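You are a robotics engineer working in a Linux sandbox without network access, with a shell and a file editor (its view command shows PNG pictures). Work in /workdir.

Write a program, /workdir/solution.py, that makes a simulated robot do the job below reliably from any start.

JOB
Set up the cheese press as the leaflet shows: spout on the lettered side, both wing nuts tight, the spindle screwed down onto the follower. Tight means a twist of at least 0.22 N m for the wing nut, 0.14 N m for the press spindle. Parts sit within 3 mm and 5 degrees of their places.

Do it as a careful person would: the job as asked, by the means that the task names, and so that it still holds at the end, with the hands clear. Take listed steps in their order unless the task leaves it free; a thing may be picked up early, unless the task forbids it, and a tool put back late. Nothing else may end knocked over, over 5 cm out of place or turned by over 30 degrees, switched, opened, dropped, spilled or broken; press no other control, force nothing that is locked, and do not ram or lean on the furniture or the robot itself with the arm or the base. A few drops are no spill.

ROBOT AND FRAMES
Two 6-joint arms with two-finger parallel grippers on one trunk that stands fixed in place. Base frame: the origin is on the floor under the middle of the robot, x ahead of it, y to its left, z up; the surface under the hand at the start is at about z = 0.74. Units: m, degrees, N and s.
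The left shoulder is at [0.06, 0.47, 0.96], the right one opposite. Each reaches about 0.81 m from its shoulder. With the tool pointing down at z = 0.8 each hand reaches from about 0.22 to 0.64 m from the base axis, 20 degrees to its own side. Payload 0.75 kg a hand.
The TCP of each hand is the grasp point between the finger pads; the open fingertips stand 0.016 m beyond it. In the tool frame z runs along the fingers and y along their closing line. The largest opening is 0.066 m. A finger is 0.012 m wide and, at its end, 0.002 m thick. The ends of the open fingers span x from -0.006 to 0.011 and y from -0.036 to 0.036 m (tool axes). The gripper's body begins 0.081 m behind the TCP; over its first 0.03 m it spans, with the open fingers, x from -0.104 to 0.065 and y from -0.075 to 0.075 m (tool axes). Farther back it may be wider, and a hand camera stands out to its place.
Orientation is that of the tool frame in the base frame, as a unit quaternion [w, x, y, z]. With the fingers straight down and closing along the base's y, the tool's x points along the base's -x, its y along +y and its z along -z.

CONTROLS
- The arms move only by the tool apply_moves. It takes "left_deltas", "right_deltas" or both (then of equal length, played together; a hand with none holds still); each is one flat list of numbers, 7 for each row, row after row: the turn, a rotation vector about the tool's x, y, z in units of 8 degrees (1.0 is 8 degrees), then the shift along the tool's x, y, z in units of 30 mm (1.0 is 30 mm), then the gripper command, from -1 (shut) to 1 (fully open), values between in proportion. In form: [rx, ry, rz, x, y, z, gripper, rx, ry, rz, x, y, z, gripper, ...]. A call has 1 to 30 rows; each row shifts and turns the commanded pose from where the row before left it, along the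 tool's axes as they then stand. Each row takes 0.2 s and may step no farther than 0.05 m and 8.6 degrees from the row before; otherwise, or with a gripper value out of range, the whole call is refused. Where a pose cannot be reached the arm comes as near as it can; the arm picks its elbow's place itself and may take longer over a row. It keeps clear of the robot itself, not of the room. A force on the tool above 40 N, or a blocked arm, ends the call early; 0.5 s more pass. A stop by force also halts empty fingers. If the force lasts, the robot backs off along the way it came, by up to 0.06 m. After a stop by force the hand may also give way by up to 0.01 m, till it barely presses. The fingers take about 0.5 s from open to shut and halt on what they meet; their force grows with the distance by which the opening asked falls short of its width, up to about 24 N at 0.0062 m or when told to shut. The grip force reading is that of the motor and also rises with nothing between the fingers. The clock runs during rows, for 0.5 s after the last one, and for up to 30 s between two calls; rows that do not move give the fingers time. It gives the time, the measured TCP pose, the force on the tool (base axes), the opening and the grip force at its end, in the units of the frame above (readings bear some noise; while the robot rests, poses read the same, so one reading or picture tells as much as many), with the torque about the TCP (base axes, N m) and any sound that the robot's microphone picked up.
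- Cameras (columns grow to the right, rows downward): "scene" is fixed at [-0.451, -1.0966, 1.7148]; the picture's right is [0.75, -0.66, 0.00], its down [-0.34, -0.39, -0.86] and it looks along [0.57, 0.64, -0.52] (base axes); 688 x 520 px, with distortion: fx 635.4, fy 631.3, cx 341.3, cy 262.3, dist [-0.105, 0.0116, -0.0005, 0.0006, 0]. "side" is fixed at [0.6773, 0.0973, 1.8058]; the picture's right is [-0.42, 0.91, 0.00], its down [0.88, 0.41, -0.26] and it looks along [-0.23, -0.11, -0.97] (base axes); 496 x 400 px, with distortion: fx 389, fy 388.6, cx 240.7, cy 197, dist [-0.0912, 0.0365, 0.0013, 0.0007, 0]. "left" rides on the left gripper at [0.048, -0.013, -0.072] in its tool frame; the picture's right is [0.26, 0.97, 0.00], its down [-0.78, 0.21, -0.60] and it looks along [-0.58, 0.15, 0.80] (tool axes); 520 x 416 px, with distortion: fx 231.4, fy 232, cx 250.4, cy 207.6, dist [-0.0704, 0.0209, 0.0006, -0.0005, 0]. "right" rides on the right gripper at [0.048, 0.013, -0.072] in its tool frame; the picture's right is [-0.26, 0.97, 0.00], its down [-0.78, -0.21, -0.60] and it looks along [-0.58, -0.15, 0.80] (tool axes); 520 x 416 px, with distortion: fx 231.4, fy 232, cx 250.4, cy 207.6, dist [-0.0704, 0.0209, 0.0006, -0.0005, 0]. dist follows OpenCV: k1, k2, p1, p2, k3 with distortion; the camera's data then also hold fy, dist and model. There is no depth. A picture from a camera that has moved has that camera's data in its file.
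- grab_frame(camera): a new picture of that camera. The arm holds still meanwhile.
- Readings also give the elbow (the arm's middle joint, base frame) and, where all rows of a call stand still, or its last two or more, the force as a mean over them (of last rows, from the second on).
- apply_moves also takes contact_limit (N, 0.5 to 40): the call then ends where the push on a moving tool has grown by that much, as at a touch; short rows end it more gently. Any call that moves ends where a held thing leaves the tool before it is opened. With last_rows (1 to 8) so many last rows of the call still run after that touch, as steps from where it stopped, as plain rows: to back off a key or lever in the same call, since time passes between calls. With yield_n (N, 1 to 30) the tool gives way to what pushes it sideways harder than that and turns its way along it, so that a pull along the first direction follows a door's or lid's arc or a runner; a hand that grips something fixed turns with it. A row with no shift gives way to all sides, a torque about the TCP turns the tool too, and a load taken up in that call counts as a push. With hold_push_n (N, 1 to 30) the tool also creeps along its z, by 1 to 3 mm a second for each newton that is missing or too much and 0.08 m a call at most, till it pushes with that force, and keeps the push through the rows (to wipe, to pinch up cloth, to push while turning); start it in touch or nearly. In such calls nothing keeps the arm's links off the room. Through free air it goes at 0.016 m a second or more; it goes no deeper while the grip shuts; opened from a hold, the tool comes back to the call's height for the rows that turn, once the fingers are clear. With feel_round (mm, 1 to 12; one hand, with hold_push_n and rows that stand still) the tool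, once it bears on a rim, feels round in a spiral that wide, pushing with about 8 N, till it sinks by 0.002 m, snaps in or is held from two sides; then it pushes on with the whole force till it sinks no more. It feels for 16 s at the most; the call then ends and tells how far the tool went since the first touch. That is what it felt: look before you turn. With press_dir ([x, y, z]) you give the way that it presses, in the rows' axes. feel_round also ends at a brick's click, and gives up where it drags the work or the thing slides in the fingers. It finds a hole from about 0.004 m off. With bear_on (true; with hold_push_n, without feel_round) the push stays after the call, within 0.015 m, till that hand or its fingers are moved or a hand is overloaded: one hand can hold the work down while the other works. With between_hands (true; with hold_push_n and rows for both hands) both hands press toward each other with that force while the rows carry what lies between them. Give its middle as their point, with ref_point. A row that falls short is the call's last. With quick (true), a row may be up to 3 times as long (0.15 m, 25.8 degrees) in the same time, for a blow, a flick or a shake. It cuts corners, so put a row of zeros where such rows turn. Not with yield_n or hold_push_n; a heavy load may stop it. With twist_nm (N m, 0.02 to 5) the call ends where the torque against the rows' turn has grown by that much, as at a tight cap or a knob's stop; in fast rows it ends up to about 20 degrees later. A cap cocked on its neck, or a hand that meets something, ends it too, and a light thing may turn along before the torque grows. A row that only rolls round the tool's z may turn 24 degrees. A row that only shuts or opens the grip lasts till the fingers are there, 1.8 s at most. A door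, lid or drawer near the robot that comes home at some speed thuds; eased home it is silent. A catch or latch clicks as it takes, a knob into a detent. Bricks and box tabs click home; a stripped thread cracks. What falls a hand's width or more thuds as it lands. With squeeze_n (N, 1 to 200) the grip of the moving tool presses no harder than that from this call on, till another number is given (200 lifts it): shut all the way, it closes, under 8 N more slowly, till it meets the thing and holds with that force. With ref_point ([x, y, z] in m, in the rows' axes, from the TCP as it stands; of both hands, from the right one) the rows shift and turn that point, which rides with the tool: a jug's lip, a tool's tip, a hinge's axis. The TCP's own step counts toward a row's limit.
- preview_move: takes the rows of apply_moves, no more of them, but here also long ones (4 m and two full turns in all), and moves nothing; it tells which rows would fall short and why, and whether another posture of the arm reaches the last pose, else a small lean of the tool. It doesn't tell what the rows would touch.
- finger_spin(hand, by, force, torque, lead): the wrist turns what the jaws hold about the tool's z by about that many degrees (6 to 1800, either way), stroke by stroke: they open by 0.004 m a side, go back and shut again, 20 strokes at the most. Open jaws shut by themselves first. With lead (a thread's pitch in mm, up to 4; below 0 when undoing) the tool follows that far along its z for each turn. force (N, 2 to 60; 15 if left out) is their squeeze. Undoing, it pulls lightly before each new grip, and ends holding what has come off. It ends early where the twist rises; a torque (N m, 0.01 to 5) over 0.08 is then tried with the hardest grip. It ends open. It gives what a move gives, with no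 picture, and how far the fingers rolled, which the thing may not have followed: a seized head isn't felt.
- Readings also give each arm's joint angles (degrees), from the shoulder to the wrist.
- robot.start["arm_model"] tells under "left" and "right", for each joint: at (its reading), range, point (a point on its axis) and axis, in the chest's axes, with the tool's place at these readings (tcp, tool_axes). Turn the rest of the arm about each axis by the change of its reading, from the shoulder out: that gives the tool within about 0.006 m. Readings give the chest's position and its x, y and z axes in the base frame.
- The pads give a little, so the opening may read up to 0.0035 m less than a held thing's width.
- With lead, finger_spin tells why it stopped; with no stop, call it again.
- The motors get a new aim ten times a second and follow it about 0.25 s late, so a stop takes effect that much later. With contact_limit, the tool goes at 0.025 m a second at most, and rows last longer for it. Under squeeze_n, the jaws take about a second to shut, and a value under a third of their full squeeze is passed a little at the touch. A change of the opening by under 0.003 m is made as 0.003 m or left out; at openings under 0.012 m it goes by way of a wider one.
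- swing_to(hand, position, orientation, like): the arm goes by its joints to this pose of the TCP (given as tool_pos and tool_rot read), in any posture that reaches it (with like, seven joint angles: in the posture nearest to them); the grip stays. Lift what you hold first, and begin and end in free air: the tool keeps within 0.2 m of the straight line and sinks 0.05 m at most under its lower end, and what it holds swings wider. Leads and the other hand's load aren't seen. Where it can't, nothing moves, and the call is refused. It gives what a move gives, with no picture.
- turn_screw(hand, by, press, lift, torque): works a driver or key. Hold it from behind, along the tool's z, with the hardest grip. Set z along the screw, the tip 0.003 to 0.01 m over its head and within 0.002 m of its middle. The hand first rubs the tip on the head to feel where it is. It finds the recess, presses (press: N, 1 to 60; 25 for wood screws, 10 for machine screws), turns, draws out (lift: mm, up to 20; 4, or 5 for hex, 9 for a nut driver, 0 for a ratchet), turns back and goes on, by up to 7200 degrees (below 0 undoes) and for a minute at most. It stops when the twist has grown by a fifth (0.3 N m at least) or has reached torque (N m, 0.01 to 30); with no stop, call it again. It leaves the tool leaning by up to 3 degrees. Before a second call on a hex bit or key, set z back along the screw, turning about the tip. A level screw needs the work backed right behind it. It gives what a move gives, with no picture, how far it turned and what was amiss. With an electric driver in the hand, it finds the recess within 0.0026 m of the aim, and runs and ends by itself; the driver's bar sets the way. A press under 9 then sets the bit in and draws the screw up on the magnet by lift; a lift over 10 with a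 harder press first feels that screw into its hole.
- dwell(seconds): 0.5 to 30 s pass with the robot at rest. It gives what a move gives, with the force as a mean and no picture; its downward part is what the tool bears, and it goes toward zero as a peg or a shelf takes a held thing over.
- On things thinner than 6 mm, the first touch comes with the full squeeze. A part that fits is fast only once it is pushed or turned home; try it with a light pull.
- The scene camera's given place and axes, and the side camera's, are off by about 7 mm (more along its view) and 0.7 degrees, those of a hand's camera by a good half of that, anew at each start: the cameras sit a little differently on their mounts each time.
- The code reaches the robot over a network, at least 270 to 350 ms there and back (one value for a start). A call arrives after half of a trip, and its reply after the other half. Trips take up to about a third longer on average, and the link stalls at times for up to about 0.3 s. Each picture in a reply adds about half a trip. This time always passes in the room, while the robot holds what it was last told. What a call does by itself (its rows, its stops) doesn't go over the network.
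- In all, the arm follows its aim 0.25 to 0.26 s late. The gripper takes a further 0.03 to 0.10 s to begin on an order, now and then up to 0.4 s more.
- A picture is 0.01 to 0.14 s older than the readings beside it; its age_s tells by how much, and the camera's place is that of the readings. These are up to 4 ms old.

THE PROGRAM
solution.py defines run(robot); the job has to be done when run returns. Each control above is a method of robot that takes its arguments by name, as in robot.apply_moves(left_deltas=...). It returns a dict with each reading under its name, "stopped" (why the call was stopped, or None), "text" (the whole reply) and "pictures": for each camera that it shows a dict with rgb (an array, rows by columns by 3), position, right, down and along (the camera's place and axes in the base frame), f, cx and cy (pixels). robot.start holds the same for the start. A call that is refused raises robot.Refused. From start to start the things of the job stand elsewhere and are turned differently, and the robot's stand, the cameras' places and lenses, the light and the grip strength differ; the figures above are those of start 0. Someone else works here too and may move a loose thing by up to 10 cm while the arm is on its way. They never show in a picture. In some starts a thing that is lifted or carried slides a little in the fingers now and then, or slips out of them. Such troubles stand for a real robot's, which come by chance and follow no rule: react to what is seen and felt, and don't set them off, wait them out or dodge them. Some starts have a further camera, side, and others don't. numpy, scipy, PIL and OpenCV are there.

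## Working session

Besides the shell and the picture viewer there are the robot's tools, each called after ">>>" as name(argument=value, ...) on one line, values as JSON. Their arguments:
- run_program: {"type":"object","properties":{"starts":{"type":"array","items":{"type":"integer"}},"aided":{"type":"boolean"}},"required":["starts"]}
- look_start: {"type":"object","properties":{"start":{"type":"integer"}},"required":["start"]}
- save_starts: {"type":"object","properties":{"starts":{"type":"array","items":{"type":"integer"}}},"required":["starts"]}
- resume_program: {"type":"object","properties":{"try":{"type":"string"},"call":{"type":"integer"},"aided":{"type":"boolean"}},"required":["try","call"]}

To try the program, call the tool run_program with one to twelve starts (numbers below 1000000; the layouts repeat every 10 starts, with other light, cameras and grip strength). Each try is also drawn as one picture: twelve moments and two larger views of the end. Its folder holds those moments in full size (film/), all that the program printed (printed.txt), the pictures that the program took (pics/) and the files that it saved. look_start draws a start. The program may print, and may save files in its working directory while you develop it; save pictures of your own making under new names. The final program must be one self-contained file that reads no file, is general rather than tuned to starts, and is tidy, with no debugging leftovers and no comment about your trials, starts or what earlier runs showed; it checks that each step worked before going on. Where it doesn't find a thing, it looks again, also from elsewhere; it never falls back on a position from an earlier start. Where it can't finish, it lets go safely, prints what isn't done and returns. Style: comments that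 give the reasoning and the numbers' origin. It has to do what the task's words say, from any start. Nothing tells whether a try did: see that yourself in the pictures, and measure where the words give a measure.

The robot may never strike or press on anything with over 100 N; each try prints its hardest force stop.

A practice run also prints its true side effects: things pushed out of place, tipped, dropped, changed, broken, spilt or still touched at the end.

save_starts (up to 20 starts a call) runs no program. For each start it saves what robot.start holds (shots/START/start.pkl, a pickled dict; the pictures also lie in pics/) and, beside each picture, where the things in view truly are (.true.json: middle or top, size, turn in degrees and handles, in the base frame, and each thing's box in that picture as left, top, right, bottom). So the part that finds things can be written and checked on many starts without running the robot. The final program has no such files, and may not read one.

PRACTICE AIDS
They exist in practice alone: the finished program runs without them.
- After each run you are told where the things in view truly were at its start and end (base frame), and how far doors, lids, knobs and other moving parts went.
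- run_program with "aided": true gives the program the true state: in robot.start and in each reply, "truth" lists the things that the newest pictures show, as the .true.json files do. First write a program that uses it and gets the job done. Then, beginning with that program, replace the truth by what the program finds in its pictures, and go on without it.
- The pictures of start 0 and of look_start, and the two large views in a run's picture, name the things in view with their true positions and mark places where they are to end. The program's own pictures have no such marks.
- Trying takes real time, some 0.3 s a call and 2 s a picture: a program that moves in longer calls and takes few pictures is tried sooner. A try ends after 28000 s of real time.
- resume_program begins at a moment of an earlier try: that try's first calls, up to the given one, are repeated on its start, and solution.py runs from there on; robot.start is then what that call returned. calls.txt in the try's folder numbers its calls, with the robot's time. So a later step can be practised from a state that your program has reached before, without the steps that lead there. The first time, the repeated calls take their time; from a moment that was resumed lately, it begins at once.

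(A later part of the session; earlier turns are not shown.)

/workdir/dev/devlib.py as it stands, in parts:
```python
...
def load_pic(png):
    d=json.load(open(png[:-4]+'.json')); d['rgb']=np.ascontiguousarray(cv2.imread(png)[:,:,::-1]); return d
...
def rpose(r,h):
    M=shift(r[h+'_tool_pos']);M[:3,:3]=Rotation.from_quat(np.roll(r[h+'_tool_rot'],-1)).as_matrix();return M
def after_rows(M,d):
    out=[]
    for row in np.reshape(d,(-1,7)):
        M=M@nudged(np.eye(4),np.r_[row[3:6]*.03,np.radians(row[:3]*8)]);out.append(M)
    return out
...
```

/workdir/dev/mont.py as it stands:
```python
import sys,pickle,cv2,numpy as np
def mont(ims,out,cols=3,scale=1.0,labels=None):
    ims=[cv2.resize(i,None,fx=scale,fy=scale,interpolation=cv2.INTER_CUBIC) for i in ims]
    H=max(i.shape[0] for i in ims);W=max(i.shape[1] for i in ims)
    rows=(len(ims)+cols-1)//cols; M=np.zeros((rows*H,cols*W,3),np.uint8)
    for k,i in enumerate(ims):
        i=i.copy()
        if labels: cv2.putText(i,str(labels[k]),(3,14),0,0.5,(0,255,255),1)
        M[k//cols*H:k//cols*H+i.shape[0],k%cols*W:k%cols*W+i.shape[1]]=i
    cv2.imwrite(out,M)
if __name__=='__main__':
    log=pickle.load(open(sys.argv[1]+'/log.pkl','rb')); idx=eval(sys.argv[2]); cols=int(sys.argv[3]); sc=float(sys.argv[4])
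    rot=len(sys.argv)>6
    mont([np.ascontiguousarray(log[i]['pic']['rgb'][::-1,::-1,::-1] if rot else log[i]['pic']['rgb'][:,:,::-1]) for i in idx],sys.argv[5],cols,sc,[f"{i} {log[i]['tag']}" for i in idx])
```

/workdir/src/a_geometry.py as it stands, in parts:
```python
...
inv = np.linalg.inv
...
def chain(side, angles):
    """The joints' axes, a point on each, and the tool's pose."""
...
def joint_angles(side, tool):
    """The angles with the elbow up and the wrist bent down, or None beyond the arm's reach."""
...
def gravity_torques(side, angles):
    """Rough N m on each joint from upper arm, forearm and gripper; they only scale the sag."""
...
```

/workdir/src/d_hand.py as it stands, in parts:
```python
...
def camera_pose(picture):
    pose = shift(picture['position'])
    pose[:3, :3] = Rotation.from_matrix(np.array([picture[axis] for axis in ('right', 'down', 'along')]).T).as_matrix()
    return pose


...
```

```bash
cd /workdir; grep -v look runs/018_start20/dev.txt | cut -c1-175 | sed 's/  */ /g'
```

```text
[0] TAKE tube right lean 0 [17.6508 45.9194 56.1331 2.3852 76.5233 94.9928]
[10] took 0.0192 [0.3 0. 3.9] [-0. 0. -0.]
[17] hover [ 0.2 -1.4 194.3] [-0.3 -0.5 0.2] [-1.8 -2.6 -4.2] [ 0.09 -0.2 -0.02] 0.0192 TRUE [0.314, -0.222] z229-354 yaw-11 tilt1
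[23] peck [ 1.6 -1.3 173.5] [-0.3 -0.2 -0.4] [4.7 4.3 1.8] [-0.06 0.16 0.02] 0.019 TRUE [0.317, -0.222] z207-332 yaw-11 tilt0
[26] peck [ -1.3 2. 171.7] [ 0.4 -0.6 -0. ] [3.7 2.2 8. ] [-0.3 0.19 0. ] 0.019 TRUE [0.313, -0.22] z205-330 yaw-11 tilt1
[29] peck [ -0.1 -0.2 169.3] [ 0.3 -0.3 -0.1] [4. 3.4 4.7] [-0.2 0.12 -0.02] 0.019 TRUE [0.315, -0.222] z203-328 yaw-11 tilt0
[30] spin [ -0.8 0. 167.3] [ 0.2 0.3 24.8] [-3.3 -2.8 -3. ] [ 0.1 -0.24 0.02] 0.019 TRUE [0.315, -0.222] z201-326 yaw14 tilt1
[31] spin [ 1. -0.7 166.5] [ 0.1 -0.4 -24.8] [4.6 3.7 3.3] [-0.18 0.24 0.01] 0.019 TRUE [0.315, -0.222] z200-325 yaw-35 tilt1
[33] spin [ 0.4 0.2 165.4] [ 0.1 0.1 24. ] [-1.8 -3. -2. ] [ 0.17 -0.07 -0.03] 0.019 TRUE [0.316, -0.222] z199-324 yaw14 tilt1
[34] spin [ 2.1 -1.1 164.5] [ 0.1 -0.7 -25. ] [3.5 3.6 0.9] [ 0.07 -0.06 0.04] 0.019 TRUE [0.316, -0.222] z198-323 yaw-34 tilt1
[35] spin [ 1. -0.1 163.3] [ 0. -0.1 24.6] [-3.4 -3.5 -3.9] [ 0.11 -0.27 -0.06] 0.019 TRUE [0.316, -0.222] z197-322 yaw15 tilt1
[37] spin [ 1.3 -1.6 162.7] [ -0.1 -0.3 -25.2] [4.5 3.3 3.3] [-0.03 0.08 0.09] 0.019 TRUE [0.316, -0.222] z196-321 yaw-33 tilt1
[38] spin [ 1.2 -0.1 161. ] [ 0.5 -0.3 24.3] [-3. -2.8 -2.7] [ 0.04 -0.27 -0.06] 0.019 TRUE [0.316, -0.222] z195-320 yaw16 tilt1
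[39] spin [ 1.7 -1.8 160.2] [ -0.1 -0.4 -24.8] [4.9 4.6 3.7] [-0.09 0.21 0.04] 0.019 TRUE [0.316, -0.222] z194-319 yaw-32 tilt1
[41] spin [ 0.9 -0.5 159. ] [ 0.2 0. 24.3] [-2.3 -2.6 -2.6] [ 0.05 -0.24 -0.05] 0.019 TRUE [0.316, -0.222] z192-317 yaw18 tilt1
[42] spin [ 1.7 -1.8 158.3] [ 0.1 -0.6 -24.9] [3.4 3.1 3.4] [-0.23 0.22 0.05] 0.0187 TRUE [0.315, -0.222] z192-317 yaw-26 tilt1
[43] spin [ 0.9 -0.5 157.4] [ 0.1 0.1 24.7] [-2.3 -2.9 -3. ] [ 0.11 -0.3 -0.07] 0.0185 TRUE [0.316, -0.222] z191-316 yaw24 tilt1
[45] spin [ 1.4 -1.9 157. ] [ -0.1 -0.4 -24.9] [5.5 4.7 3.1] [-0.21 0.13 0.06] 0.0185 TRUE [0.316, -0.222] z191-316 yaw-25 tilt1
[46] spin [ 1.1 -0.2 155.5] [ 0.2 0.1 24.5] [-3.6 -2.7 -3. ] [ 0.14 -0.29 -0.06] 0.0185 TRUE [0.316, -0.222] z189-314 yaw25 tilt1
[47] spin [ 1.5 -1.7 155.3] [ -0.1 -0.4 -24.8] [3.5 3.1 1.3] [0.06 0.02 0.04] 0.0185 TRUE [0.316, -0.222] z189-314 yaw-24 tilt1
[49] spin [ 0.6 -0.9 154. ] [ 0.2 0.2 24.6] [-2.8 -3. -2.9] [ 0.08 -0.27 -0.01] 0.0185 TRUE [0.316, -0.223] z187-313 yaw25 tilt1
[50] spin [ 1.1 -1.8 153.4] [ 0. -0.6 -24.5] [4.6 3.9 2.8] [-0.16 0.23 0.08] 0.0185 TRUE [0.315, -0.222] z187-312 yaw-23 tilt1
[51] spin [ 1.8 0.1 152.6] [ 0.3 -0.2 24.8] [-1.9 -2.7 -2.7] [ 0.03 -0.15 -0.07] 0.0185 TRUE [0.316, -0.222] z186-311 yaw26 tilt1
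[53] spin [ 1. -1.4 152.4] [ 0.1 -0.6 -24.8] [4.5 3.5 3.4] [-0.09 0.21 0.08] 0.0185 TRUE [0.315, -0.222] z186-311 yaw-23 tilt1
[54] spin [ 1.3 -0.7 151.8] [ 0.1 -0. 24.2] [-2.5 -1.9 -2.5] [ 0.17 -0.18 -0.08] 0.0185 TRUE [0.316, -0.222] z185-310 yaw26 tilt1
[55] spin [ 0.2 -1.6 151.6] [ 0.1 -0.3 -24.5] [3.8 3.8 2.6] [-0.13 0.3 0.07] 0.0185 TRUE [0.315, -0.223] z185-310 yaw-23 tilt1
[57] spin [ 0.7 -0.8 151.2] [ 0.2 0. 24.4] [-2.6 -1.6 -2.2] [ 0.11 -0.09 -0.08] 0.0185 TRUE [0.316, -0.223] z185-310 yaw26 tilt1
[58] spin [ 1.1 -1.8 150.8] [ 0.1 -0.6 -24.5] [3.3 4.3 2.8] [-0.15 0.29 0.05] 0.0185 TRUE [0.315, -0.222] z184-309 yaw-23 tilt1
[59] spin [ 0.9 -0.9 150.5] [ 0.1 0. 24.6] [-3.1 -3.2 -4.5] [ 0.15 -0.31 -0.06] 0.0185 TRUE [0.316, -0.223] z184-309 yaw26 tilt1
[61] spin [ 0.9 -1.3 150.2] [ 0.2 -0.5 -24.7] [ 4.1 3.9 -0.1] [-0.06 0.27 0.02] 0.0185 TRUE [0.315, -0.222] z184-309 yaw-23 tilt1
[62] spin [ 1.3 -0.8 149.9] [-0. 0.1 24.6] [-4. -3.2 -2.1] [ 0.12 -0.2 -0.09] 0.0185 TRUE [0.316, -0.222] z184-309 yaw26 tilt1
[63] spin [ 0.5 -1.7 149.9] [ -0.1 -0. -24.5] [2.9 2.2 1. ] [-0.05 0.2 0.07] 0.0185 TRUE [0.315, -0.222] z183-308 yaw-23 tilt1
[65] spin [ 0.4 -1.1 149.1] [-0.1 0.3 24.8] [-1.3 -1.2 -2.2] [-0.01 -0.04 -0.06] 0.0185 TRUE [0.316, -0.223] z183-308 yaw26 tilt1
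[66] spin [ 1.5 -1.7 149.2] [ -0. -0.4 -24.3] [4.3 4.2 2. ] [-0.09 0.36 0.05] 0.0185 TRUE [0.316, -0.222] z182-307 yaw-22 tilt1
[67] spin [ 0.7 -1.1 148.6] [-0.1 0.1 24.9] [-3.7 -2.7 -3.6] [ 0.19 -0.26 -0.06] 0.0185 TRUE [0.316, -0.222] z182-307 yaw27 tilt1
[69] spin [ 1.4 -1.8 148.5] [ -0.1 -0.3 -24.6] [3. 3. 3.4] [-0.16 0.29 0.05] 0.0185 TRUE [0.316, -0.222] z182-307 yaw-23 tilt1
[70] spin [ 0.9 -1.1 148. ] [ 0.2 0.1 24.4] [-3. -3.6 -3.5] [ 0.21 -0.2 -0.08] 0.0185 TRUE [0.316, -0.223] z182-307 yaw26 tilt2
[71] spin [ 0.2 -1.6 148.1] [ -0. -0.1 -24.3] [2.5 2.6 0.9] [-0.08 0.31 0.05] 0.0185 TRUE [0.315, -0.222] z182-307 yaw-23 tilt1
[73] spin [ 0.7 -1.1 148.1] [ 0.1 0.3 24.6] [-2.1 -2.9 -3.4] [ 0.19 -0.12 -0.09] 0.0185 TRUE [0.316, -0.223] z182-307 yaw26 tilt1
[74] spin [ 0.7 -1.5 148.1] [ -0. -0.3 -24.4] [3.9 3.8 2. ] [-0.09 0.3 0.03] 0.0185 TRUE [0.315, -0.222] z182-306 yaw-23 tilt1
[75] spin [ 1.1 -0.8 148. ] [ 0. 0. 24.7] [-3.6 -3.1 -3.3] [ 0.25 -0.2 -0.03] 0.0185 TRUE [0.316, -0.222] z182-307 yaw26 tilt1
[77] spin [ 1.3 -2.1 147.9] [ 0.1 -0.2 -24.3] [3.2 3.6 0.4] [-0.02 0.23 0.01] 0.0185 TRUE [0.316, -0.223] z181-307 yaw-22 tilt1
[78] spin [ 0.8 -1.3 148.4] [ 0.1 0. 25.1] [-3. -2. -2.9] [ 0.11 -0.19 -0.09] 0.0185 TRUE [0.316, -0.223] z182-307 yaw27 tilt2
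[80] lift [ -2.3 -2.4 153.1] [-0.4 0.4 0. ] [ 1.4 1.9 -4.4] [-0.04 0.13 -0.02] 0.0185 TRUE [0.314, -0.223] z186-312 yaw2 tilt2
[81] micro [-0.3687 0.3377] [ 2.5 -0. 152.9] [ 0.4 -0.6 0. ] [ 2.4 1.7 10.3] [-0.27 0.31 0. ] 0.0185 TRUE [0.316, -0.222] z186-311 yaw2 tilt1
[82] lift [ 0.5 -1.5 155.7] [-0.1 0.2 0.1] [ 1. 1.8 -6.9] [ 0.04 0.1 -0.02] 0.0185 TRUE [0.316, -0.222] z189-314 yaw2 tilt1
[83] micro [ 0.0619 -0.7044] [ 2.2 -0.7 155.6] [ 0.4 -0.5 0.1] [4.2 4.4 4.4] [-0.21 0.28 -0.02] 0.0185 TRUE [0.316, -0.223] z189-314 yaw2 tilt1
[84] lift [ 1.1 -1.4 158.2] [-0.4 0.2 -0.2] [-1.4 -0.7 -9.6] [ 0.1 -0.07 0. ] 0.0185 TRUE [0.316, -0.222] z192-317 yaw2 tilt1
[85] micro [0.5268 0.6873] [ 2.9 -0.4 158.2] [ 0.4 -0.6 0.1] [3.7 3.7 5.1] [-0.34 0.16 0.02] 0.0185 TRUE [0.316, -0.223] z192-317 yaw2 tilt1
[86] lift [ -0.2 -1.8 162.7] [0.1 0.1 0.1] [-1.8 -0.9 -9.9] [ 0.24 -0.25 -0.03] 0.0185 TRUE [0.315, -0.223] z196-321 yaw2 tilt1
[87] micro [-0.9847 -0.1743] [ 2.7 -0.6 162.6] [ 0.7 -0.8 -0. ] [ 3.1 2.5 11.5] [-0.22 0.29 0.04] 0.0185 TRUE [0.316, -0.223] z196-321 yaw2 tilt1
[89] lift [ 0.8 -1.4 165.6] [-0.4 0. -0.2] [-2. -1.8 -9.1] [ 0.25 -0.21 -0.02] 0.0185 TRUE [0.316, -0.222] z199-324 yaw2 tilt1
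[90] micro [ 0.9435 -0.5999] [ 2.6 -0.6 165.8] [ 0.8 -0.4 0.4] [2.6 3.2 2.5] [-0.18 0.09 -0.02] 0.0185 TRUE [0.316, -0.223] z199-324 yaw2 tilt2
[91] lift [ 1.3 0.9 172.2] [ 0.1 -0.4 0.4] [-0.5 1.8 -0.3] [-0.11 0.03 -0.03] 0.0185 TRUE [0.315, -0.22] z205-331 yaw2 tilt1
[92] micro [-0.3182 1.1827] [ 3.9 2.7 172.2] [ 1.1 -1.1 -0.3] [-0.7 -0.9 9.3] [-0.18 -0.1 0.03] 0.0187 TRUE [0.316, -0.22] z205-330 yaw2 tilt2
[93] lift [ 0.4 -1.2 177.4] [ 0.1 -0.1 0.1] [ 1.6 1.3 -2.3] [-0.02 0.12 0.04] 0.0187 TRUE [0.314, -0.223] z211-336 yaw2 tilt2
[94] micro [-0.6094 -1.1741] [ 1.6 -0.1 172.1] [ 0.3 -0.5 0.1] [5.1 4.1 3.1] [-0.1 0.19 0. ] 0.0187 TRUE [0.315, -0.222] z205-330 yaw2 tilt2
[95] lift [ 3.1 1.7 179.2] [ 0.4 -0.4 0.1] [-1.7 -0.7 -1.8] [ 0.09 -0.15 -0.03] 0.0187 TRUE [0.316, -0.221] z212-338 yaw2 tilt2
[96] micro [1.3283 0.4855] [ 3.7 1. 171. ] [ 0.3 -0.5 0.1] [2.5 1.7 2.9] [-0.05 0.19 0.04] 0.0187 TRUE [0.317, -0.221] z204-329 yaw2 tilt2
[98] lift [ 0.6 -0.4 175.2] [ 0.2 -0.2 0. ] [-0.4 -0.1 -2.7] [ 0.13 -0.08 -0.01] 0.0187 TRUE [0.315, -0.222] z209-334 yaw2 tilt0
[99] micro [-1.3867 0.5719] [ 1. 0.5 170.8] [ 0.2 -0.3 0.3] [2.3 1.5 3.8] [-0.23 0.1 0.01] 0.0187 TRUE [0.315, -0.221] z204-329 yaw2 tilt1
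[100] lift [ 2.2 -0.5 177.3] [ 0.3 -0.3 0.2] [ 0.4 0.9 -1.2] [-0.07 0.16 0. ] 0.0187 TRUE [0.316, -0.222] z211-336 yaw2 tilt1
[101] micro [ 0.6707 -1.4318] [ 2.1 -0.1 170. ] [ 0.4 -0.4 0.3] [3. 3. 3.4] [-0.22 0.14 0.04] 0.0187 TRUE [0.316, -0.222] z203-328 yaw2 tilt1
[102] lift [ 1.6 1.9 175.9] [ 0.3 -0.4 0. ] [-2. -1.4 -3.9] [ 0.06 -0.17 -0.03] 0.0187 TRUE [0.316, -0.22] z209-334 yaw2 tilt1
[103] micro [0.4957 1.5825] [ 4.7 3.7 171.7] [ 0.7 -0.9 0.1] [ 1.7 0.3 10.1] [-0.03 -0.01 0.06] 0.0187 TRUE [0.317, -0.219] z205-330 yaw2 tilt1
[104] lift [ 0. 2.1 178.7] [ 0.6 -0.5 0. ] [2.1 3.2 1.7] [-0.1 0.15 0.01] 0.0187 TRUE [0.313, -0.22] z212-337 yaw2 tilt1
[105] micro [-1.4982 -0.8691] [ 0.7 0.5 171.9] [ 0.6 -0.6 0.2] [-1.2 -0.5 1.5] [ 0.09 -0.2 0.02] 0.0187 TRUE [0.313, -0.221] z205-330 yaw2 tilt1
[107] lift [ 4.6 0. 178.2] [ 0.2 -0.4 0.2] [3.2 2.7 1.2] [-0.11 0.16 0. ] 0.0187 TRUE [0.319, -0.222] z212-337 yaw2 tilt1
[108] micro [ 1.7609 -0.3862] [ 4.1 0.2 171.8] [ 0.4 -0.6 -0.2] [4.6 2.8 5.9] [-0.19 0.08 -0.03] 0.0187 TRUE [0.318, -0.222] z205-330 yaw2 tilt1
[109] lift [ 0.2 2.1 178.5] [ 0.3 -0.4 -0. ] [3.9 3.1 2.3] [-0.1 0.14 0.03] 0.0187 TRUE [0.314, -0.22] z212-337 yaw2 tilt1
[110] micro [-1.0768 1.5299] [ 0.5 2. 172. ] [ 0.3 -0.4 -0.1] [1.5 0.4 5.9] [-0.22 0.17 0.02] 0.0187 TRUE [0.315, -0.22] z205-330 yaw2 tilt1
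[112] caged [ 1.3 1.7 172.4] [ 0.3 -0.6 -0.1] [ 0.6 0.1 -1.8] [ 0.1 -0.02 -0.01] 0.0226 TRUE [0.313, -0.219] z205-330 yaw1 tilt2
[113] shaken [ 3.8 4.1 175. ] [ 0.7 -1.1 -0.1] [2.8 2.6 0.3] [0.05 0.03 0. ] 0.0226 TRUE [0.323, -0.208] z31-58 yaw87 tilt90
[118] seated [ -4.8 3. 174.7] [ 0.9 0.9 -0.1] TRUE [0.323, -0.208] z31-58 yaw87 tilt90
[120] TAKE tube right lean 51 [ 15.0642 41.827 94.9131 93.45 27.8552 -114.148 ]
[129] took 0.0179 [ 0.3 -0. -0.1] [ 0. 0. -0.]
[136] hover [ 2.7 -1.8 193.6] [-0.5 -0.6 0.5] [ 0.4 4.7 -0.4] [-0.1 -0.09 -0.1 ] 0.0169 TRUE [0.361, -0.038] z229-354 yaw178 tilt1
[142] peck [ -0.2 0.4 173.5] [ 0.5 0.1 -0. ] [0.1 1. 2.3] [-0.15 -0.04 -0.14] 0.0169 TRUE [0.358, -0.036] z209-334 yaw177 tilt1
[145] peck [ -0.1 -0.2 167.8] [ 0.1 -0.2 0.1] [ 0.1 -0.5 2.9] [-0.09 0.06 -0.1 ] 0.0169 TRUE [0.358, -0.036] z204-328 yaw177 tilt0
[148] peck [ 0.7 -0.5 167.4] [ 0.2 -0.1 -0.2] [1.9 3.3 4.1] [-0.08 0.1 -0.13] 0.0169 TRUE [0.358, -0.036] z203-328 yaw177 tilt1
[149] lift [ 0. -0.3 172.1] [ 0.3 0.3 -0.2] [ 3. 8.5 -0.3] [-0.08 0.13 -0.14] 0.0169 TRUE [0.358, -0.036] z207-331 yaw177 tilt1
[150] micro [-0.3687 0.3377] [ 0.5 -0. 168.5] [ 0.2 -0.4 0.1] [-0.5 3.5 3.4] [-0.13 0.16 -0.13] 0.0169 TRUE [0.358, -0.036] z203-328 yaw177 tilt1
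[151] lift [ -0.3 -0.7 169.4] [-0. 0.3 -0. ] [ 0.4 2.6 -4.5] [0.06 0. 0.07] 0.0169 TRUE [0.358, -0.036] z204-329 yaw176 tilt1
[152] micro [ 0.0619 -0.7044] [ 0.5 -0.8 168.4] [ 0.2 -0.3 0. ] [ 3.3 11.8 2.8] [-0.12 0.11 -0.13] 0.0169 TRUE [0.358, -0.036] z203-328 yaw176 tilt1
[153] lift [ 0.3 0.7 175.2] [0.4 0.1 0. ] [2. 7.2 0.4] [-0.12 0.16 -0.13] 0.0169 TRUE [0.358, -0.035] z210-335 yaw176 tilt1
[154] micro [0.5268 0.6873] [ 1.2 0.1 169.9] [ 0.3 -0.4 0.1] [-0.8 1.8 3.7] [-0.11 0.19 -0.11] 0.0169 TRUE [0.358, -0.036] z205-330 yaw176 tilt1
[155] lift [ -0.7 -1.1 172.5] [-0.3 0.1 -0.2] [ 1.8 3.5 -1.8] [-0.06 -0.04 -0.02] 0.0169 TRUE [0.357, -0.036] z207-332 yaw176 tilt1
[156] micro [-0.9847 -0.1743] [ -0.3 -0.5 169.3] [ 0.1 -0.2 -0.1] [3.1 8.3 0.7] [-0.15 0.03 -0.14] 0.0169 TRUE [0.357, -0.036] z204-329 yaw176 tilt1
[158] lift [ 0.7 -0.4 173.7] [0.2 0.1 0.1] [ 1. 2.7 -1.3] [ 0.01 0.07 -0.03] 0.0169 TRUE [0.359, -0.036] z208-333 yaw176 tilt1
[159] micro [ 0.9435 -0.5999] [ 1.3 -0.2 169.1] [ 0.3 -0.2 0.2] [-0.4 0.9 2.7] [-0.04 0.11 -0.05] 0.0169 TRUE [0.359, -0.036] z204-329 yaw176 tilt1
[160] lift [ 0.2 0.2 174.1] [ 0.1 -0. 0. ] [-0.6 0.2 -2.4] [ 0.04 -0.06 0.01] 0.0166 TRUE [0.358, -0.035] z209-334 yaw176 tilt1
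[161] micro [-0.3182 1.1827] [ 0.8 0.1 169.7] [ 0.3 -0.3 -0.1] [-1.2 -1.8 2.2] [-0.08 0.11 0.02] 0.0166 TRUE [0.358, -0.035] z205-329 yaw176 tilt1
[162] lift [ -0.8 -1.6 175.9] [ 0.4 0. -0.1] [ 1.6 6.5 -0.2] [-0.04 0.12 -0.08] 0.0166 TRUE [0.357, -0.037] z211-335 yaw175 tilt1
[163] micro [-0.6094 -1.1741] [ 0.2 -1.9 169.9] [ 0.4 -0.3 -0.3] [-1.5 -1.7 1.1] [-0.06 0.15 -0.15] 0.0166 TRUE [0.358, -0.037] z205-329 yaw175 tilt1
[164] lift [ 1. -0.1 175.9] [ 0.1 -0.1 0.1] [ 1.2 3.8 -1.1] [-0.12 -0.06 -0.11] 0.0166 TRUE [0.359, -0.035] z211-335 yaw176 tilt1
[165] micro [1.3283 0.4855] [ 1.3 0.4 170.1] [ 0.5 -0.1 0.2] [0.1 1.1 3.3] [-0.1 0.14 -0.09] 0.0166 TRUE [0.359, -0.035] z205-330 yaw176 tilt1
[167] lift [ -0.4 -1.1 171.6] [-0.2 0. 0.1] [ 0.8 3.8 -2.9] [-0.08 -0.04 -0.03] 0.0166 TRUE [0.358, -0.036] z207-332 yaw175 tilt1
[168] micro [-1.3867 0.5719] [ 0.1 -0. 169.3] [ 0.3 -0.2 -0.3] [ 0.5 -0.2 2.1] [-0.04 0.04 -0.08] 0.0166 TRUE [0.358, -0.035] z205-329 yaw175 tilt1
[169] lift [ 0.9 -1.3 176.6] [0.7 0. 0.1] [ 0.6 0.9 -1.5] [0.07 0.08 0.03] 0.0166 TRUE [0.359, -0.037] z212-336 yaw175 tilt0
[170] micro [ 0.6707 -1.4318] [ 1.4 -1.8 170.2] [ 0.6 -0.3 -0.1] [-0.3 0.8 1.9] [-0.12 0.06 -0.15] 0.0166 TRUE [0.359, -0.037] z206-330 yaw175 tilt1
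[171] lift [ 1.4 0.9 175.1] [ 0. -0.1 -0.5] [ 1.9 5.6 -0.6] [-0.16 -0.05 -0.13] 0.0166 TRUE [0.359, -0.034] z210-335 yaw175 tilt1
[172] micro [0.4957 1.5825] [ 1.3 -0.4 168.6] [-0.2 0. 0. ] [2.7 8.2 1.8] [-0.2 0.03 -0.11] 0.0166 TRUE [0.359, -0.035] z204-328 yaw175 tilt1
[173] lift [ -0.4 -2.4 169.2] [ 0.2 -0.1 -0.5] [ 2.6 4.4 -5.4] [ 0.03 -0.01 -0.1 ] 0.0166 TRUE [0.357, -0.038] z204-329 yaw173 tilt2
[174] micro [-1.4982 -0.8691] [ -0.4 -2.1 168.3] [-0.3 0.1 0.3] [1. 3.7 3.5] [-0.09 0.14 -0.16] 0.0166 TRUE [0.357, -0.037] z203-328 yaw174 tilt1
[176] lift [ 0.8 -1.1 173.2] [-0.3 0.2 0.6] [ 1.6 5.1 -2.3] [-0.09 -0.1 -0.05] 0.0166 TRUE [0.358, -0.036] z208-333 yaw174 tilt1
[177] micro [ 1.7609 -0.3862] [ 1.4 -1.3 167.9] [-0.1 -0. 0.6] [-0.5 4.1 4.1] [-0.14 0.2 -0.11] 0.0166 TRUE [0.359, -0.036] z203-328 yaw174 tilt1
[178] lift [ 0.5 -1.5 168.2] [-0.6 0.3 -0.1] [ 0.1 -2. -5.8] [ 0.1 -0.22 0.13] 0.0166 TRUE [0.358, -0.036] z203-328 yaw173 tilt1
[179] micro [-1.0768 1.5299] [ 0.2 -1. 167.6] [-0.5 0.2 0.1] [2. 4.7 2.6] [-0.13 0.13 -0.08] 0.0166 TRUE [0.358, -0.035] z202-327 yaw174 tilt1
[181] caged [ 0.2 -1.5 167.8] [-0.7 0.1 0.3] [ 1. 1.7 -3.6] [ 0.11 -0.12 0.13] 0.0226 TRUE [0.358, -0.035] z202-327 yaw174 tilt1
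[182] shaken [ -0.7 -0.7 174. ] [-0.2 -0.1 0.6] [ 0.4 -0.2 0.5] [-0.01 0.1 -0.02] 0.0226 TRUE [0.358, -0.035] z202-327 yaw174 tilt1
[183] shaken [ -0.1 -1.3 173.9] [-0.2 0. 0.5] [-0.5 -3.4 -0.6] [0.14 0.04 0.13] 0.0226 TRUE [0.357, -0.036] z202-327 yaw174 tilt2
[184] shaken [ 0.1 -1.1 173.5] [-0.2 0. 0.5] [1.1 4.4 0.1] [-0.01 0.12 -0.13] 0.0226 TRUE [0.355, -0.035] z202-327 yaw174 tilt4
[185] shaken [ -0.2 -1.2 173.8] [-0.2 -0.1 0.4] [-0.2 -3. -1.5] [0.11 0.06 0.11] 0.0226 TRUE [0.353, -0.036] z201-327 yaw174 tilt6
[186] shaken [ -0.4 -1.5 174.4] [-0.2 0. 0.5] [-0.5 -1.3 -0.6] [0.03 0.04 0.05] 0.0226 TRUE [0.349, -0.033] z200-327 yaw174 tilt10
[187] shaken [ -2. -0.9 174.2] [-0.2 -0. 0.9] [-0.8 -1.5 -1.2] [-0.09 -0.06 -0.04] 0.0226 TRUE [0.345, -0.031] z199-326 yaw175 tilt14
[193] seated [ 0.6 1.6 169.2] [14.2 -2.2 1.7] TRUE [0.345, -0.031] z199-326 yaw175 tilt14
[194] CHECKPOINT tubes call 194
[194] end 1429 s real 27 cpu
```

```bash
cd /workdir
cat dev/lag.py; cat dev/devlib.py | head -40; python3 - <<'E'
import pickle
L=pickle.load(open('/workdir/runs/018_start20/log.pkl','rb'))
n,k,r=L[80];print(n,{a:(len(b) if isinstance(b,list) else b) for a,b in k.items()});print(r['text'][:1500])
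E
```

```text
from devlib import *
run=glob.glob(f'/workdir/runs/{sys.argv[1]}*')[0];L=pickle.load(open(run+'/log.pkl','rb'));a,b=int(sys.argv[2]),int(sys.argv[3])
st=pickle.load(open(f'/workdir/shots/{run.split("start")[1]}/start.pkl','rb'));C={h:rpose(st,h) for h in('left','right')}
for i,(n,k,r) in enumerate(L[:b]):
    if n!='apply_moves': continue
    h='left' if 'left_deltas' in k else 'right';C[h]=after_rows(C[h],k[h+'_deltas'])[-1];M=rpose(r,h)
    if r['stopped']: C[h]=M
    if i>=a:
        q=joint_angles(h,M);c=joint_angles(h,C[h]);print(i+1,h[0],q.round(1),'q-cmd',None if c is None else (q-c).round(2),'cmd-meas mm',(twist_between(M,C[h])[:3]*1000).round(1),r[h+'_wrist_force'],r[h+'_ft_torque'])
import sys,pickle,time,glob,json,os
sys.path.insert(0,'/workdir/dev')
for _f in sorted(glob.glob('/workdir/src/*.py')): exec(compile(open(_f).read(),_f,'exec'))
exec(open('/workdir/dev/draw.py').read())
from mont import mont
np.set_printoptions(precision=4, suppress=True, linewidth=200)
def load_pic(png):
    d=json.load(open(png[:-4]+'.json')); d['rgb']=np.ascontiguousarray(cv2.imread(png)[:,:,::-1]); return d
def run_pics(run): return [f for f in sorted(glob.glob(f'/workdir/runs/{run}/pics/*.png'),key=lambda f:int(os.path.basename(f).split('_')[0])) if not os.path.basename(f).startswith('000')]
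def rpose(r,h):
    M=shift(r[h+'_tool_pos']);M[:3,:3]=Rotation.from_quat(np.roll(r[h+'_tool_rot'],-1)).as_matrix();return M
def after_rows(M,d):
    out=[]
    for row in np.reshape(d,(-1,7)):
        M=M@nudged(np.eye(4),np.r_[row[3:6]*.03,np.radians(row[:3]*8)]);out.append(M)
    return out
class FakeRobot: pass
def run_truth(run):
    L=pickle.load(open(f'/workdir/runs/{run}/log.pkl','rb'));T={}
    for n,k,r in L:
        for t in r.get('truth') or []: T.setdefault((t['name'],tuple(np.round(t['centre'],2))),t)
    return list(T.values())
def snaps(run):
    run=os.path.basename(glob.glob(f'/workdir/runs/{run}*')[0]);S=pickle.load(open(f'/workdir/runs/{run}/snaps.pkl','rb'))
    F=run_pics(run);F=F[len(F)-sum(n=='grab_frame' for n,_,_ in pickle.load(open(f'/workdir/runs/{run}/log.pkl','rb'))):]
    for k,s in enumerate(S): s['file']=F[s.get('grab',k+1)-1]
    return S
def snap_view(s):
    v=View(load_pic(s['file']),Thing('cam',None,None,s['camera']));v.cover(fingers_shape(round(s['gap'],3)),s['hand']);return v
def fit_shape(make,par,free,data,prior=spread(2,2),rounds=(4,3,3,2,2,1.5,1.5),psig=.002):
    """data: list of [view,pose,blockers]; refines the poses in place and returns the parameters"""
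    par=dict(par)
    for reach in rounds:
        sh=make(**par).done();alt=[make(**{**par,k:par[k]+1e-6}).done() for k in free];n=len(free);H=np.eye(n)/psig**2;g=np.zeros(n);keep=[];Q=[]
        for d in data:
            v,M,bl=d[:3];eye=place(inv(M),v.eye);L=sh.rounded(*sh.outline(eye),eye);P,uv,nr=v.outline(sh,M,bl)
            if len(P)<10: continue
            idx=cKDTree(place(M,L)).query(P)[1];A=[]
            for a in alt:
                La=a.rounded(*a.outline(eye),eye);A.append(((v.project(place(M,La[idx]))-uv)*nr).sum(1)*1e6 if len(La)==len(L) else np.zeros(len(P)))
apply_moves {'right_deltas': 42}
t: 1273.3
left_tool_pos: [0.2603, -0.1295, 0.9703]
left_tool_rot: [0.511, 0.411, 0.688, -0.311]
left_wrist_force: [-0.3, 0.2, -0.8]
left_mean force: [0.1, 0.39, -0.13]
left_ft_torque: [0.01, -0.02, 0.02]
left_finger_gap: 0.066
left_finger_force: 0.1
left_joint angles: [75.5, 28.5, 0.0, 95.6, -142.4, 21.2, 148.6]
left_elbow: [0.1091, 0.281, 1.1951]
right_tool_pos: [0.3168, -0.2184, 1.0441]
right_tool_rot: [0.001, 0.027, 0.999, 0.038]
right_wrist_force: [2.4, 1.7, 10.3]
right_mean force: [2.27, 1.85, 9.28]
right_ft_torque: [-0.27, 0.31, 0.0]
right_finger_gap: 0.0185
right_finger_force: 27.4
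right_joint angles: [42.7, -2.0, 0.0, 95.6, 3.1, 83.3, 45.4]
right_elbow: [0.096, -0.4372, 1.262]
right joints allow a turn about the tool's z of: [130.0, -220.0]
chest position: [0.0, 0.0002, 0.96]
chest axes: [[1.0, 0.0, 0.0001], [0.0, 1.0, 0.0], [-0.0001, 0.0, 1.0]]
```

```bash
cd /workdir; cat > dev/k1.py <<'E'
from devlib import *
def data(logs,start):
    st=start;C={h:rpose(st,h) for h in('left','right')};out=[]
    for n,k,r in logs:
        if n!='apply_moves': continue
        h='left' if 'left_deltas' in k else 'right';C[h]=after_rows(C[h],k[h+'_deltas'])[-1];M=rpose(r,h)
        if r['stopped']: C[h]=M;continue
        q=joint_angles(h,M);c=joint_angles(h,C[h])
        if q is None or c is None: continue
        ax,pv,T=chain(h,q);Jm=np.hstack([np.cross(ax,T[:3,3]-pv),ax])
        F=r.get(h+'_mean force',r[h+'_wrist_force'])
        out.append((h,q,q-c,Jm@np.r_[F,r[h+'_ft_torque']],gravity_torques(h,q)))
    return out
def L(r): return pickle.load(open(f'/workdir/runs/{r}/log.pkl','rb'))
def start(r):
    n,k,rr=next(x for x in L(r) if x[0]=='apply_moves');return rr
for r,extra in (('013_start20','017_start20'),('013_start20','018_start20'),('013_start25',None),('013_start27',None)):
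    logs=L(r)[:553]+(L(extra) if extra else [])
    # start from the first reply (assume command = measured - typical lag)
    i=next(i for i,x in enumerate(logs) if x[0]=='apply_moves')
    js=json.load(open(f'/workdir/runs/{r}/pics/000_right.json'))
    st={}
    for h in('left','right'):
        p=load_pic(f'/workdir/runs/{r}/pics/000_{h}.png');cam=camera_pose(p)
        s0=pickle.load(open('/workdir/shots/0/start.pkl','rb'));mount=inv(rpose(s0,h))@camera_pose(s0['pictures'][h]);M=cam@inv(mount)
        st[h+'_tool_pos']=M[:3,3];st[h+'_tool_rot']=np.roll(Rotation.from_matrix(M[:3,:3]).as_quat(),1)
    D=[d for d in data(logs,st) if d[0]=='right']
    print(r,extra,len(D))
    for j in range(6):
        A=np.array([[d[3][j],d[4][j],1] for d in D]);y=np.array([d[2][j] for d in D]);w=np.ones(len(y))
        for _ in range(5):
            s=np.linalg.lstsq(A*w[:,None],y*w,rcond=None)[0];e=y-A@s;w=1/(1+(e/(2*np.median(abs(e))))**2)**.5
        print(' joint',j,'deg/Nm,grav,const',s.round(3),'mad',np.median(abs(e)).round(3),'tau range',np.percentile(A[:,0],[1,25,75,99]).round(2))
E
cd dev; python3 k1.py
```

```text
013_start20 017_start20 224
 joint 0 deg/Nm,grav,const [0.645 0.    0.088] mad 0.238 tau range [-6.18 -0.23  0.45  4.67]
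 joint 1 deg/Nm,grav,const [ 0.192  0.156 -0.873] mad 0.168 tau range [-8.95 -0.11  0.58  5.81]
 joint 2 deg/Nm,grav,const [ 0.238 -0.097  0.075] mad 0.152 tau range [-9.29 -1.47  0.72  4.83]
 joint 3 deg/Nm,grav,const [0.842 0.101 0.045] mad 0.259 tau range [-3.24 -0.35  0.04  1.81]
 joint 4 deg/Nm,grav,const [0.14  0.557 0.204] mad 0.176 tau range [-3.48 -0.4   0.37  3.23]
 joint 5 deg/Nm,grav,const [  5.54  -45.332   0.171] mad 0.235 tau range [-0.2  -0.03  0.04  0.35]
013_start20 018_start20 295
 joint 0 deg/Nm,grav,const [ 0.202  0.    -0.006] mad 0.206 tau range [-1.33 -0.14  0.32  1.8 ]
 joint 1 deg/Nm,grav,const [ 0.148  0.115 -0.631] mad 0.23 tau range [-3.05 -0.02  0.62  2.73]
 joint 2 deg/Nm,grav,const [ 0.178  0.084 -0.4  ] mad 0.197 tau range [-3.33 -0.99  0.81  3.04]
 joint 3 deg/Nm,grav,const [ 0.333 -0.102 -0.112] mad 0.186 tau range [-0.57 -0.17  0.09  1.29]
 joint 4 deg/Nm,grav,const [-0.008  0.616  0.146] mad 0.185 tau range [-2.3  -0.67  0.27  0.9 ]
 joint 5 deg/Nm,grav,const [  3.767 -58.56    0.195] mad 0.276 tau range [-0.09 -0.02  0.03  0.09]
013_start25 None 160
 joint 0 deg/Nm,grav,const [0.17  0.    0.204] mad 0.133 tau range [-3.11 -0.35  0.28  1.01]
 joint 1 deg/Nm,grav,const [ 0.167  0.162 -0.769] mad 0.138 tau range [-0.9  -0.02  0.54  1.4 ]
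 joint 2 deg/Nm,grav,const [ 0.139 -0.12  -0.082] mad 0.154 tau range [-3.6  -0.82  0.54  1.68]
 joint 3 deg/Nm,grav,const [0.527 0.78  0.328] mad 0.263 tau range [-0.4  -0.12  0.15  1.4 ]
 joint 4 deg/Nm,grav,const [ 0.135  0.241 -0.038] mad 0.151 tau range [-2.5  -0.51  0.16  1.56]
 joint 5 deg/Nm,grav,const [1.353 9.279 0.216] mad 0.241 tau range [-0.09 -0.04  0.02  0.08]
013_start27 None 146
 joint 0 deg/Nm,grav,const [ 0.033  0.    -0.197] mad 0.092 tau range [-1.81 -0.37  0.25  1.33]
 joint 1 deg/Nm,grav,const [ 0.288  0.137 -0.65 ] mad 0.197 tau range [-0.81  0.16  0.78  1.89]
 joint 2 deg/Nm,grav,const [ 0.206 -0.288  0.581] mad 0.172 tau range [-2.91 -0.35  0.69  1.89]
 joint 3 deg/Nm,grav,const [ 0.415  1.268 -0.05 ] mad 0.307 tau range [-0.54 -0.21  0.07  1.48]
 joint 4 deg/Nm,grav,const [0.095 0.905 0.233] mad 0.098 tau range [-2.62 -0.4   0.26  1.4 ]
 joint 5 deg/Nm,grav,const [ 0.979 34.03   0.469] mad 0.213 tau range [-0.09 -0.02  0.03  0.1 ]
```

```bash
cd /workdir/dev; cat > k2.py <<'E'
from devlib import *
def L(r): return pickle.load(open(f'/workdir/runs/{r}/log.pkl','rb'))
rows=[]
for run in ('017_start20','018_start20','016_start20','014_start20','013_start25','013_start21'):
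    last={}
    for n,k,r in L(run):
        if n!='apply_moves': continue
        h='left' if 'left_deltas' in k else 'right';M=rpose(r,h);q=joint_angles(h,M)
        if q is None: last.pop(h,None);continue
        ax,pv,T=chain(h,q);Jm=np.hstack([np.cross(ax,T[:3,3]-pv),ax]);tau=Jm@np.r_[r[h+'_wrist_force'],r[h+'_ft_torque']]
        if h in last and not r['stopped']:
            q0,t0=last[h];c0=q0-np.array([.6,.2,.25,.7,1.5,5])*t0;C=after_rows(chain(h,c0)[2],k[h+'_deltas'])[-1];c=joint_angles(h,C)
            if c is not None and abs(c-c0).max()<6: rows.append(((q-q0)-(c-c0),tau-t0))
        last[h]=(q,tau)
d=np.array([r[0] for r in rows]);t=np.array([r[1] for r in rows]);print(len(d))
for j in range(6):
    big=abs(d[:,j])>np.percentile(abs(d[:,j]),85)
    print(j,'deg/Nm',np.median(d[big,j]/t[big,j]).round(3),np.percentile(d[big,j]/t[big,j],[25,75]).round(3),np.corrcoef(d[:,j],t[:,j])[0,1].round(3))
E
python3 k2.py
```

```text
843
0 deg/Nm 0.552 [0.37  0.974] 0.744
1 deg/Nm 0.535 [0.293 0.913] 0.647
2 deg/Nm 0.304 [0.212 0.416] 0.677
3 deg/Nm 1.011 [0.518 2.883] 0.52
4 deg/Nm 0.394 [-0.246  0.852] 0.389
5 deg/Nm 7.229 [ 3.45  14.378] 0.416
```

```bash
cd /workdir/dev; cat > k3.py <<'E'
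from devlib import *
def L(r): return pickle.load(open(f'/workdir/runs/{r}/log.pkl','rb'))
for run,a,b in (('017_start20',22,82),('018_start20',23,110)):
    C=None;D=[];T_=[]
    for i,(n,k,r) in enumerate(L(run)):
        if n!='apply_moves' or 'right_deltas' not in k or not a<=i+1<=b: continue
        M=rpose(r,'right');q=joint_angles('right',M)
        ax,pv,T=chain('right',q);Jm=np.hstack([np.cross(ax,T[:3,3]-pv),ax]);tau=Jm@np.r_[r['right_wrist_force'],r['right_ft_torque']]
        C=M if C is None else after_rows(C,k['right_deltas'])[-1]
        D.append(q-joint_angles('right',C));T_.append(tau)
    D=np.array(D);T_=np.array(T_)
    for j in range(6):
        p=np.polyfit(T_[:,j],D[:,j],1);print(run,j,p.round(3),np.std(D[:,j]-np.polyval(p,T_[:,j])).round(3),np.ptp(T_[:,j]).round(2))
    if run[2]=='7':
        for d,t in list(zip(D,T_))[::4]: print(d.round(2),t.round(2))
E
python3 k3.py
```

```text
017_start20 0 [ 0.727 -0.168] 0.621 13.19
017_start20 1 [0.184 0.449] 0.431 17.06
017_start20 2 [0.224 0.344] 0.222 16.09
017_start20 3 [ 0.742 -0.017] 0.249 5.79
017_start20 4 [ 0.252 -0.028] 0.428 7.57
017_start20 5 [5.934 0.056] 0.246 0.69
[0. 0. 0. 0. 0. 0.] [-0.03 -0.52 -0.22 -0.17  0.24  0.05]
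[-0.12 -0.1  -0.47 -1.08  0.42 -0.14] [ 0.48 -5.71 -4.05 -1.77 -0.53 -0.02]
[-0.18 -1.03 -0.34 -1.23  0.4  -0.6 ] [-0.13 -6.99 -3.6  -1.91  0.78 -0.11]
[-1.19 -1.44  0.01 -1.81  0.21 -0.32] [-1.77 -8.02 -2.7  -2.1   2.12 -0.08]
[-3.28 -1.03  0.4  -2.03  0.51 -0.53] [-4.89 -6.04 -0.32 -2.23  3.28 -0.14]
[-4.98 -1.26 -0.   -2.34  0.78 -0.8 ] [-6.31 -7.61 -2.09 -3.2   2.53 -0.13]
[-3.97 -0.33 -0.64 -2.23  0.07  0.32] [-3.42 -4.44 -3.74 -2.69 -0.84 -0.01]
[ 2.44 -0.49 -0.67 -1.08  0.88 -0.36] [ 3.87 -7.8  -4.18 -1.37  0.79 -0.09]
[ 1.22  0.75 -0.03  0.47 -0.75  1.  ] [ 2.18  0.86 -1.48  0.23 -1.9   0.15]
[-0.39  1.56  1.3   1.27 -0.63  2.87] [-1.37  6.88  5.24  2.07  0.87  0.42]
[ 1.67  0.59 -0.87 -0.97 -1.28 -0.65] [ 3.24 -3.4  -6.62 -1.64 -4.09 -0.06]
[ 3.41 -1.08 -1.44 -1.92 -0.96 -0.75] [ 4.36 -7.93 -8.12 -2.53 -2.63 -0.15]
[ 2.07 -1.47 -2.06 -2.7  -1.22  0.68] [ 2.9  -9.54 -9.85 -3.38 -3.04  0.17]
018_start20 0 [ 0.032 -0.27 ] 0.185 1.03
018_start20 1 [ 0.071 -0.145] 0.419 6.7
018_start20 2 [0.178 0.398] 0.188 7.2
018_start20 3 [0.562 0.278] 0.113 0.57
018_start20 4 [-0.264 -0.12 ] 0.26 2.17
018_start20 5 [ 6.371 -0.705] 0.426 0.16
```

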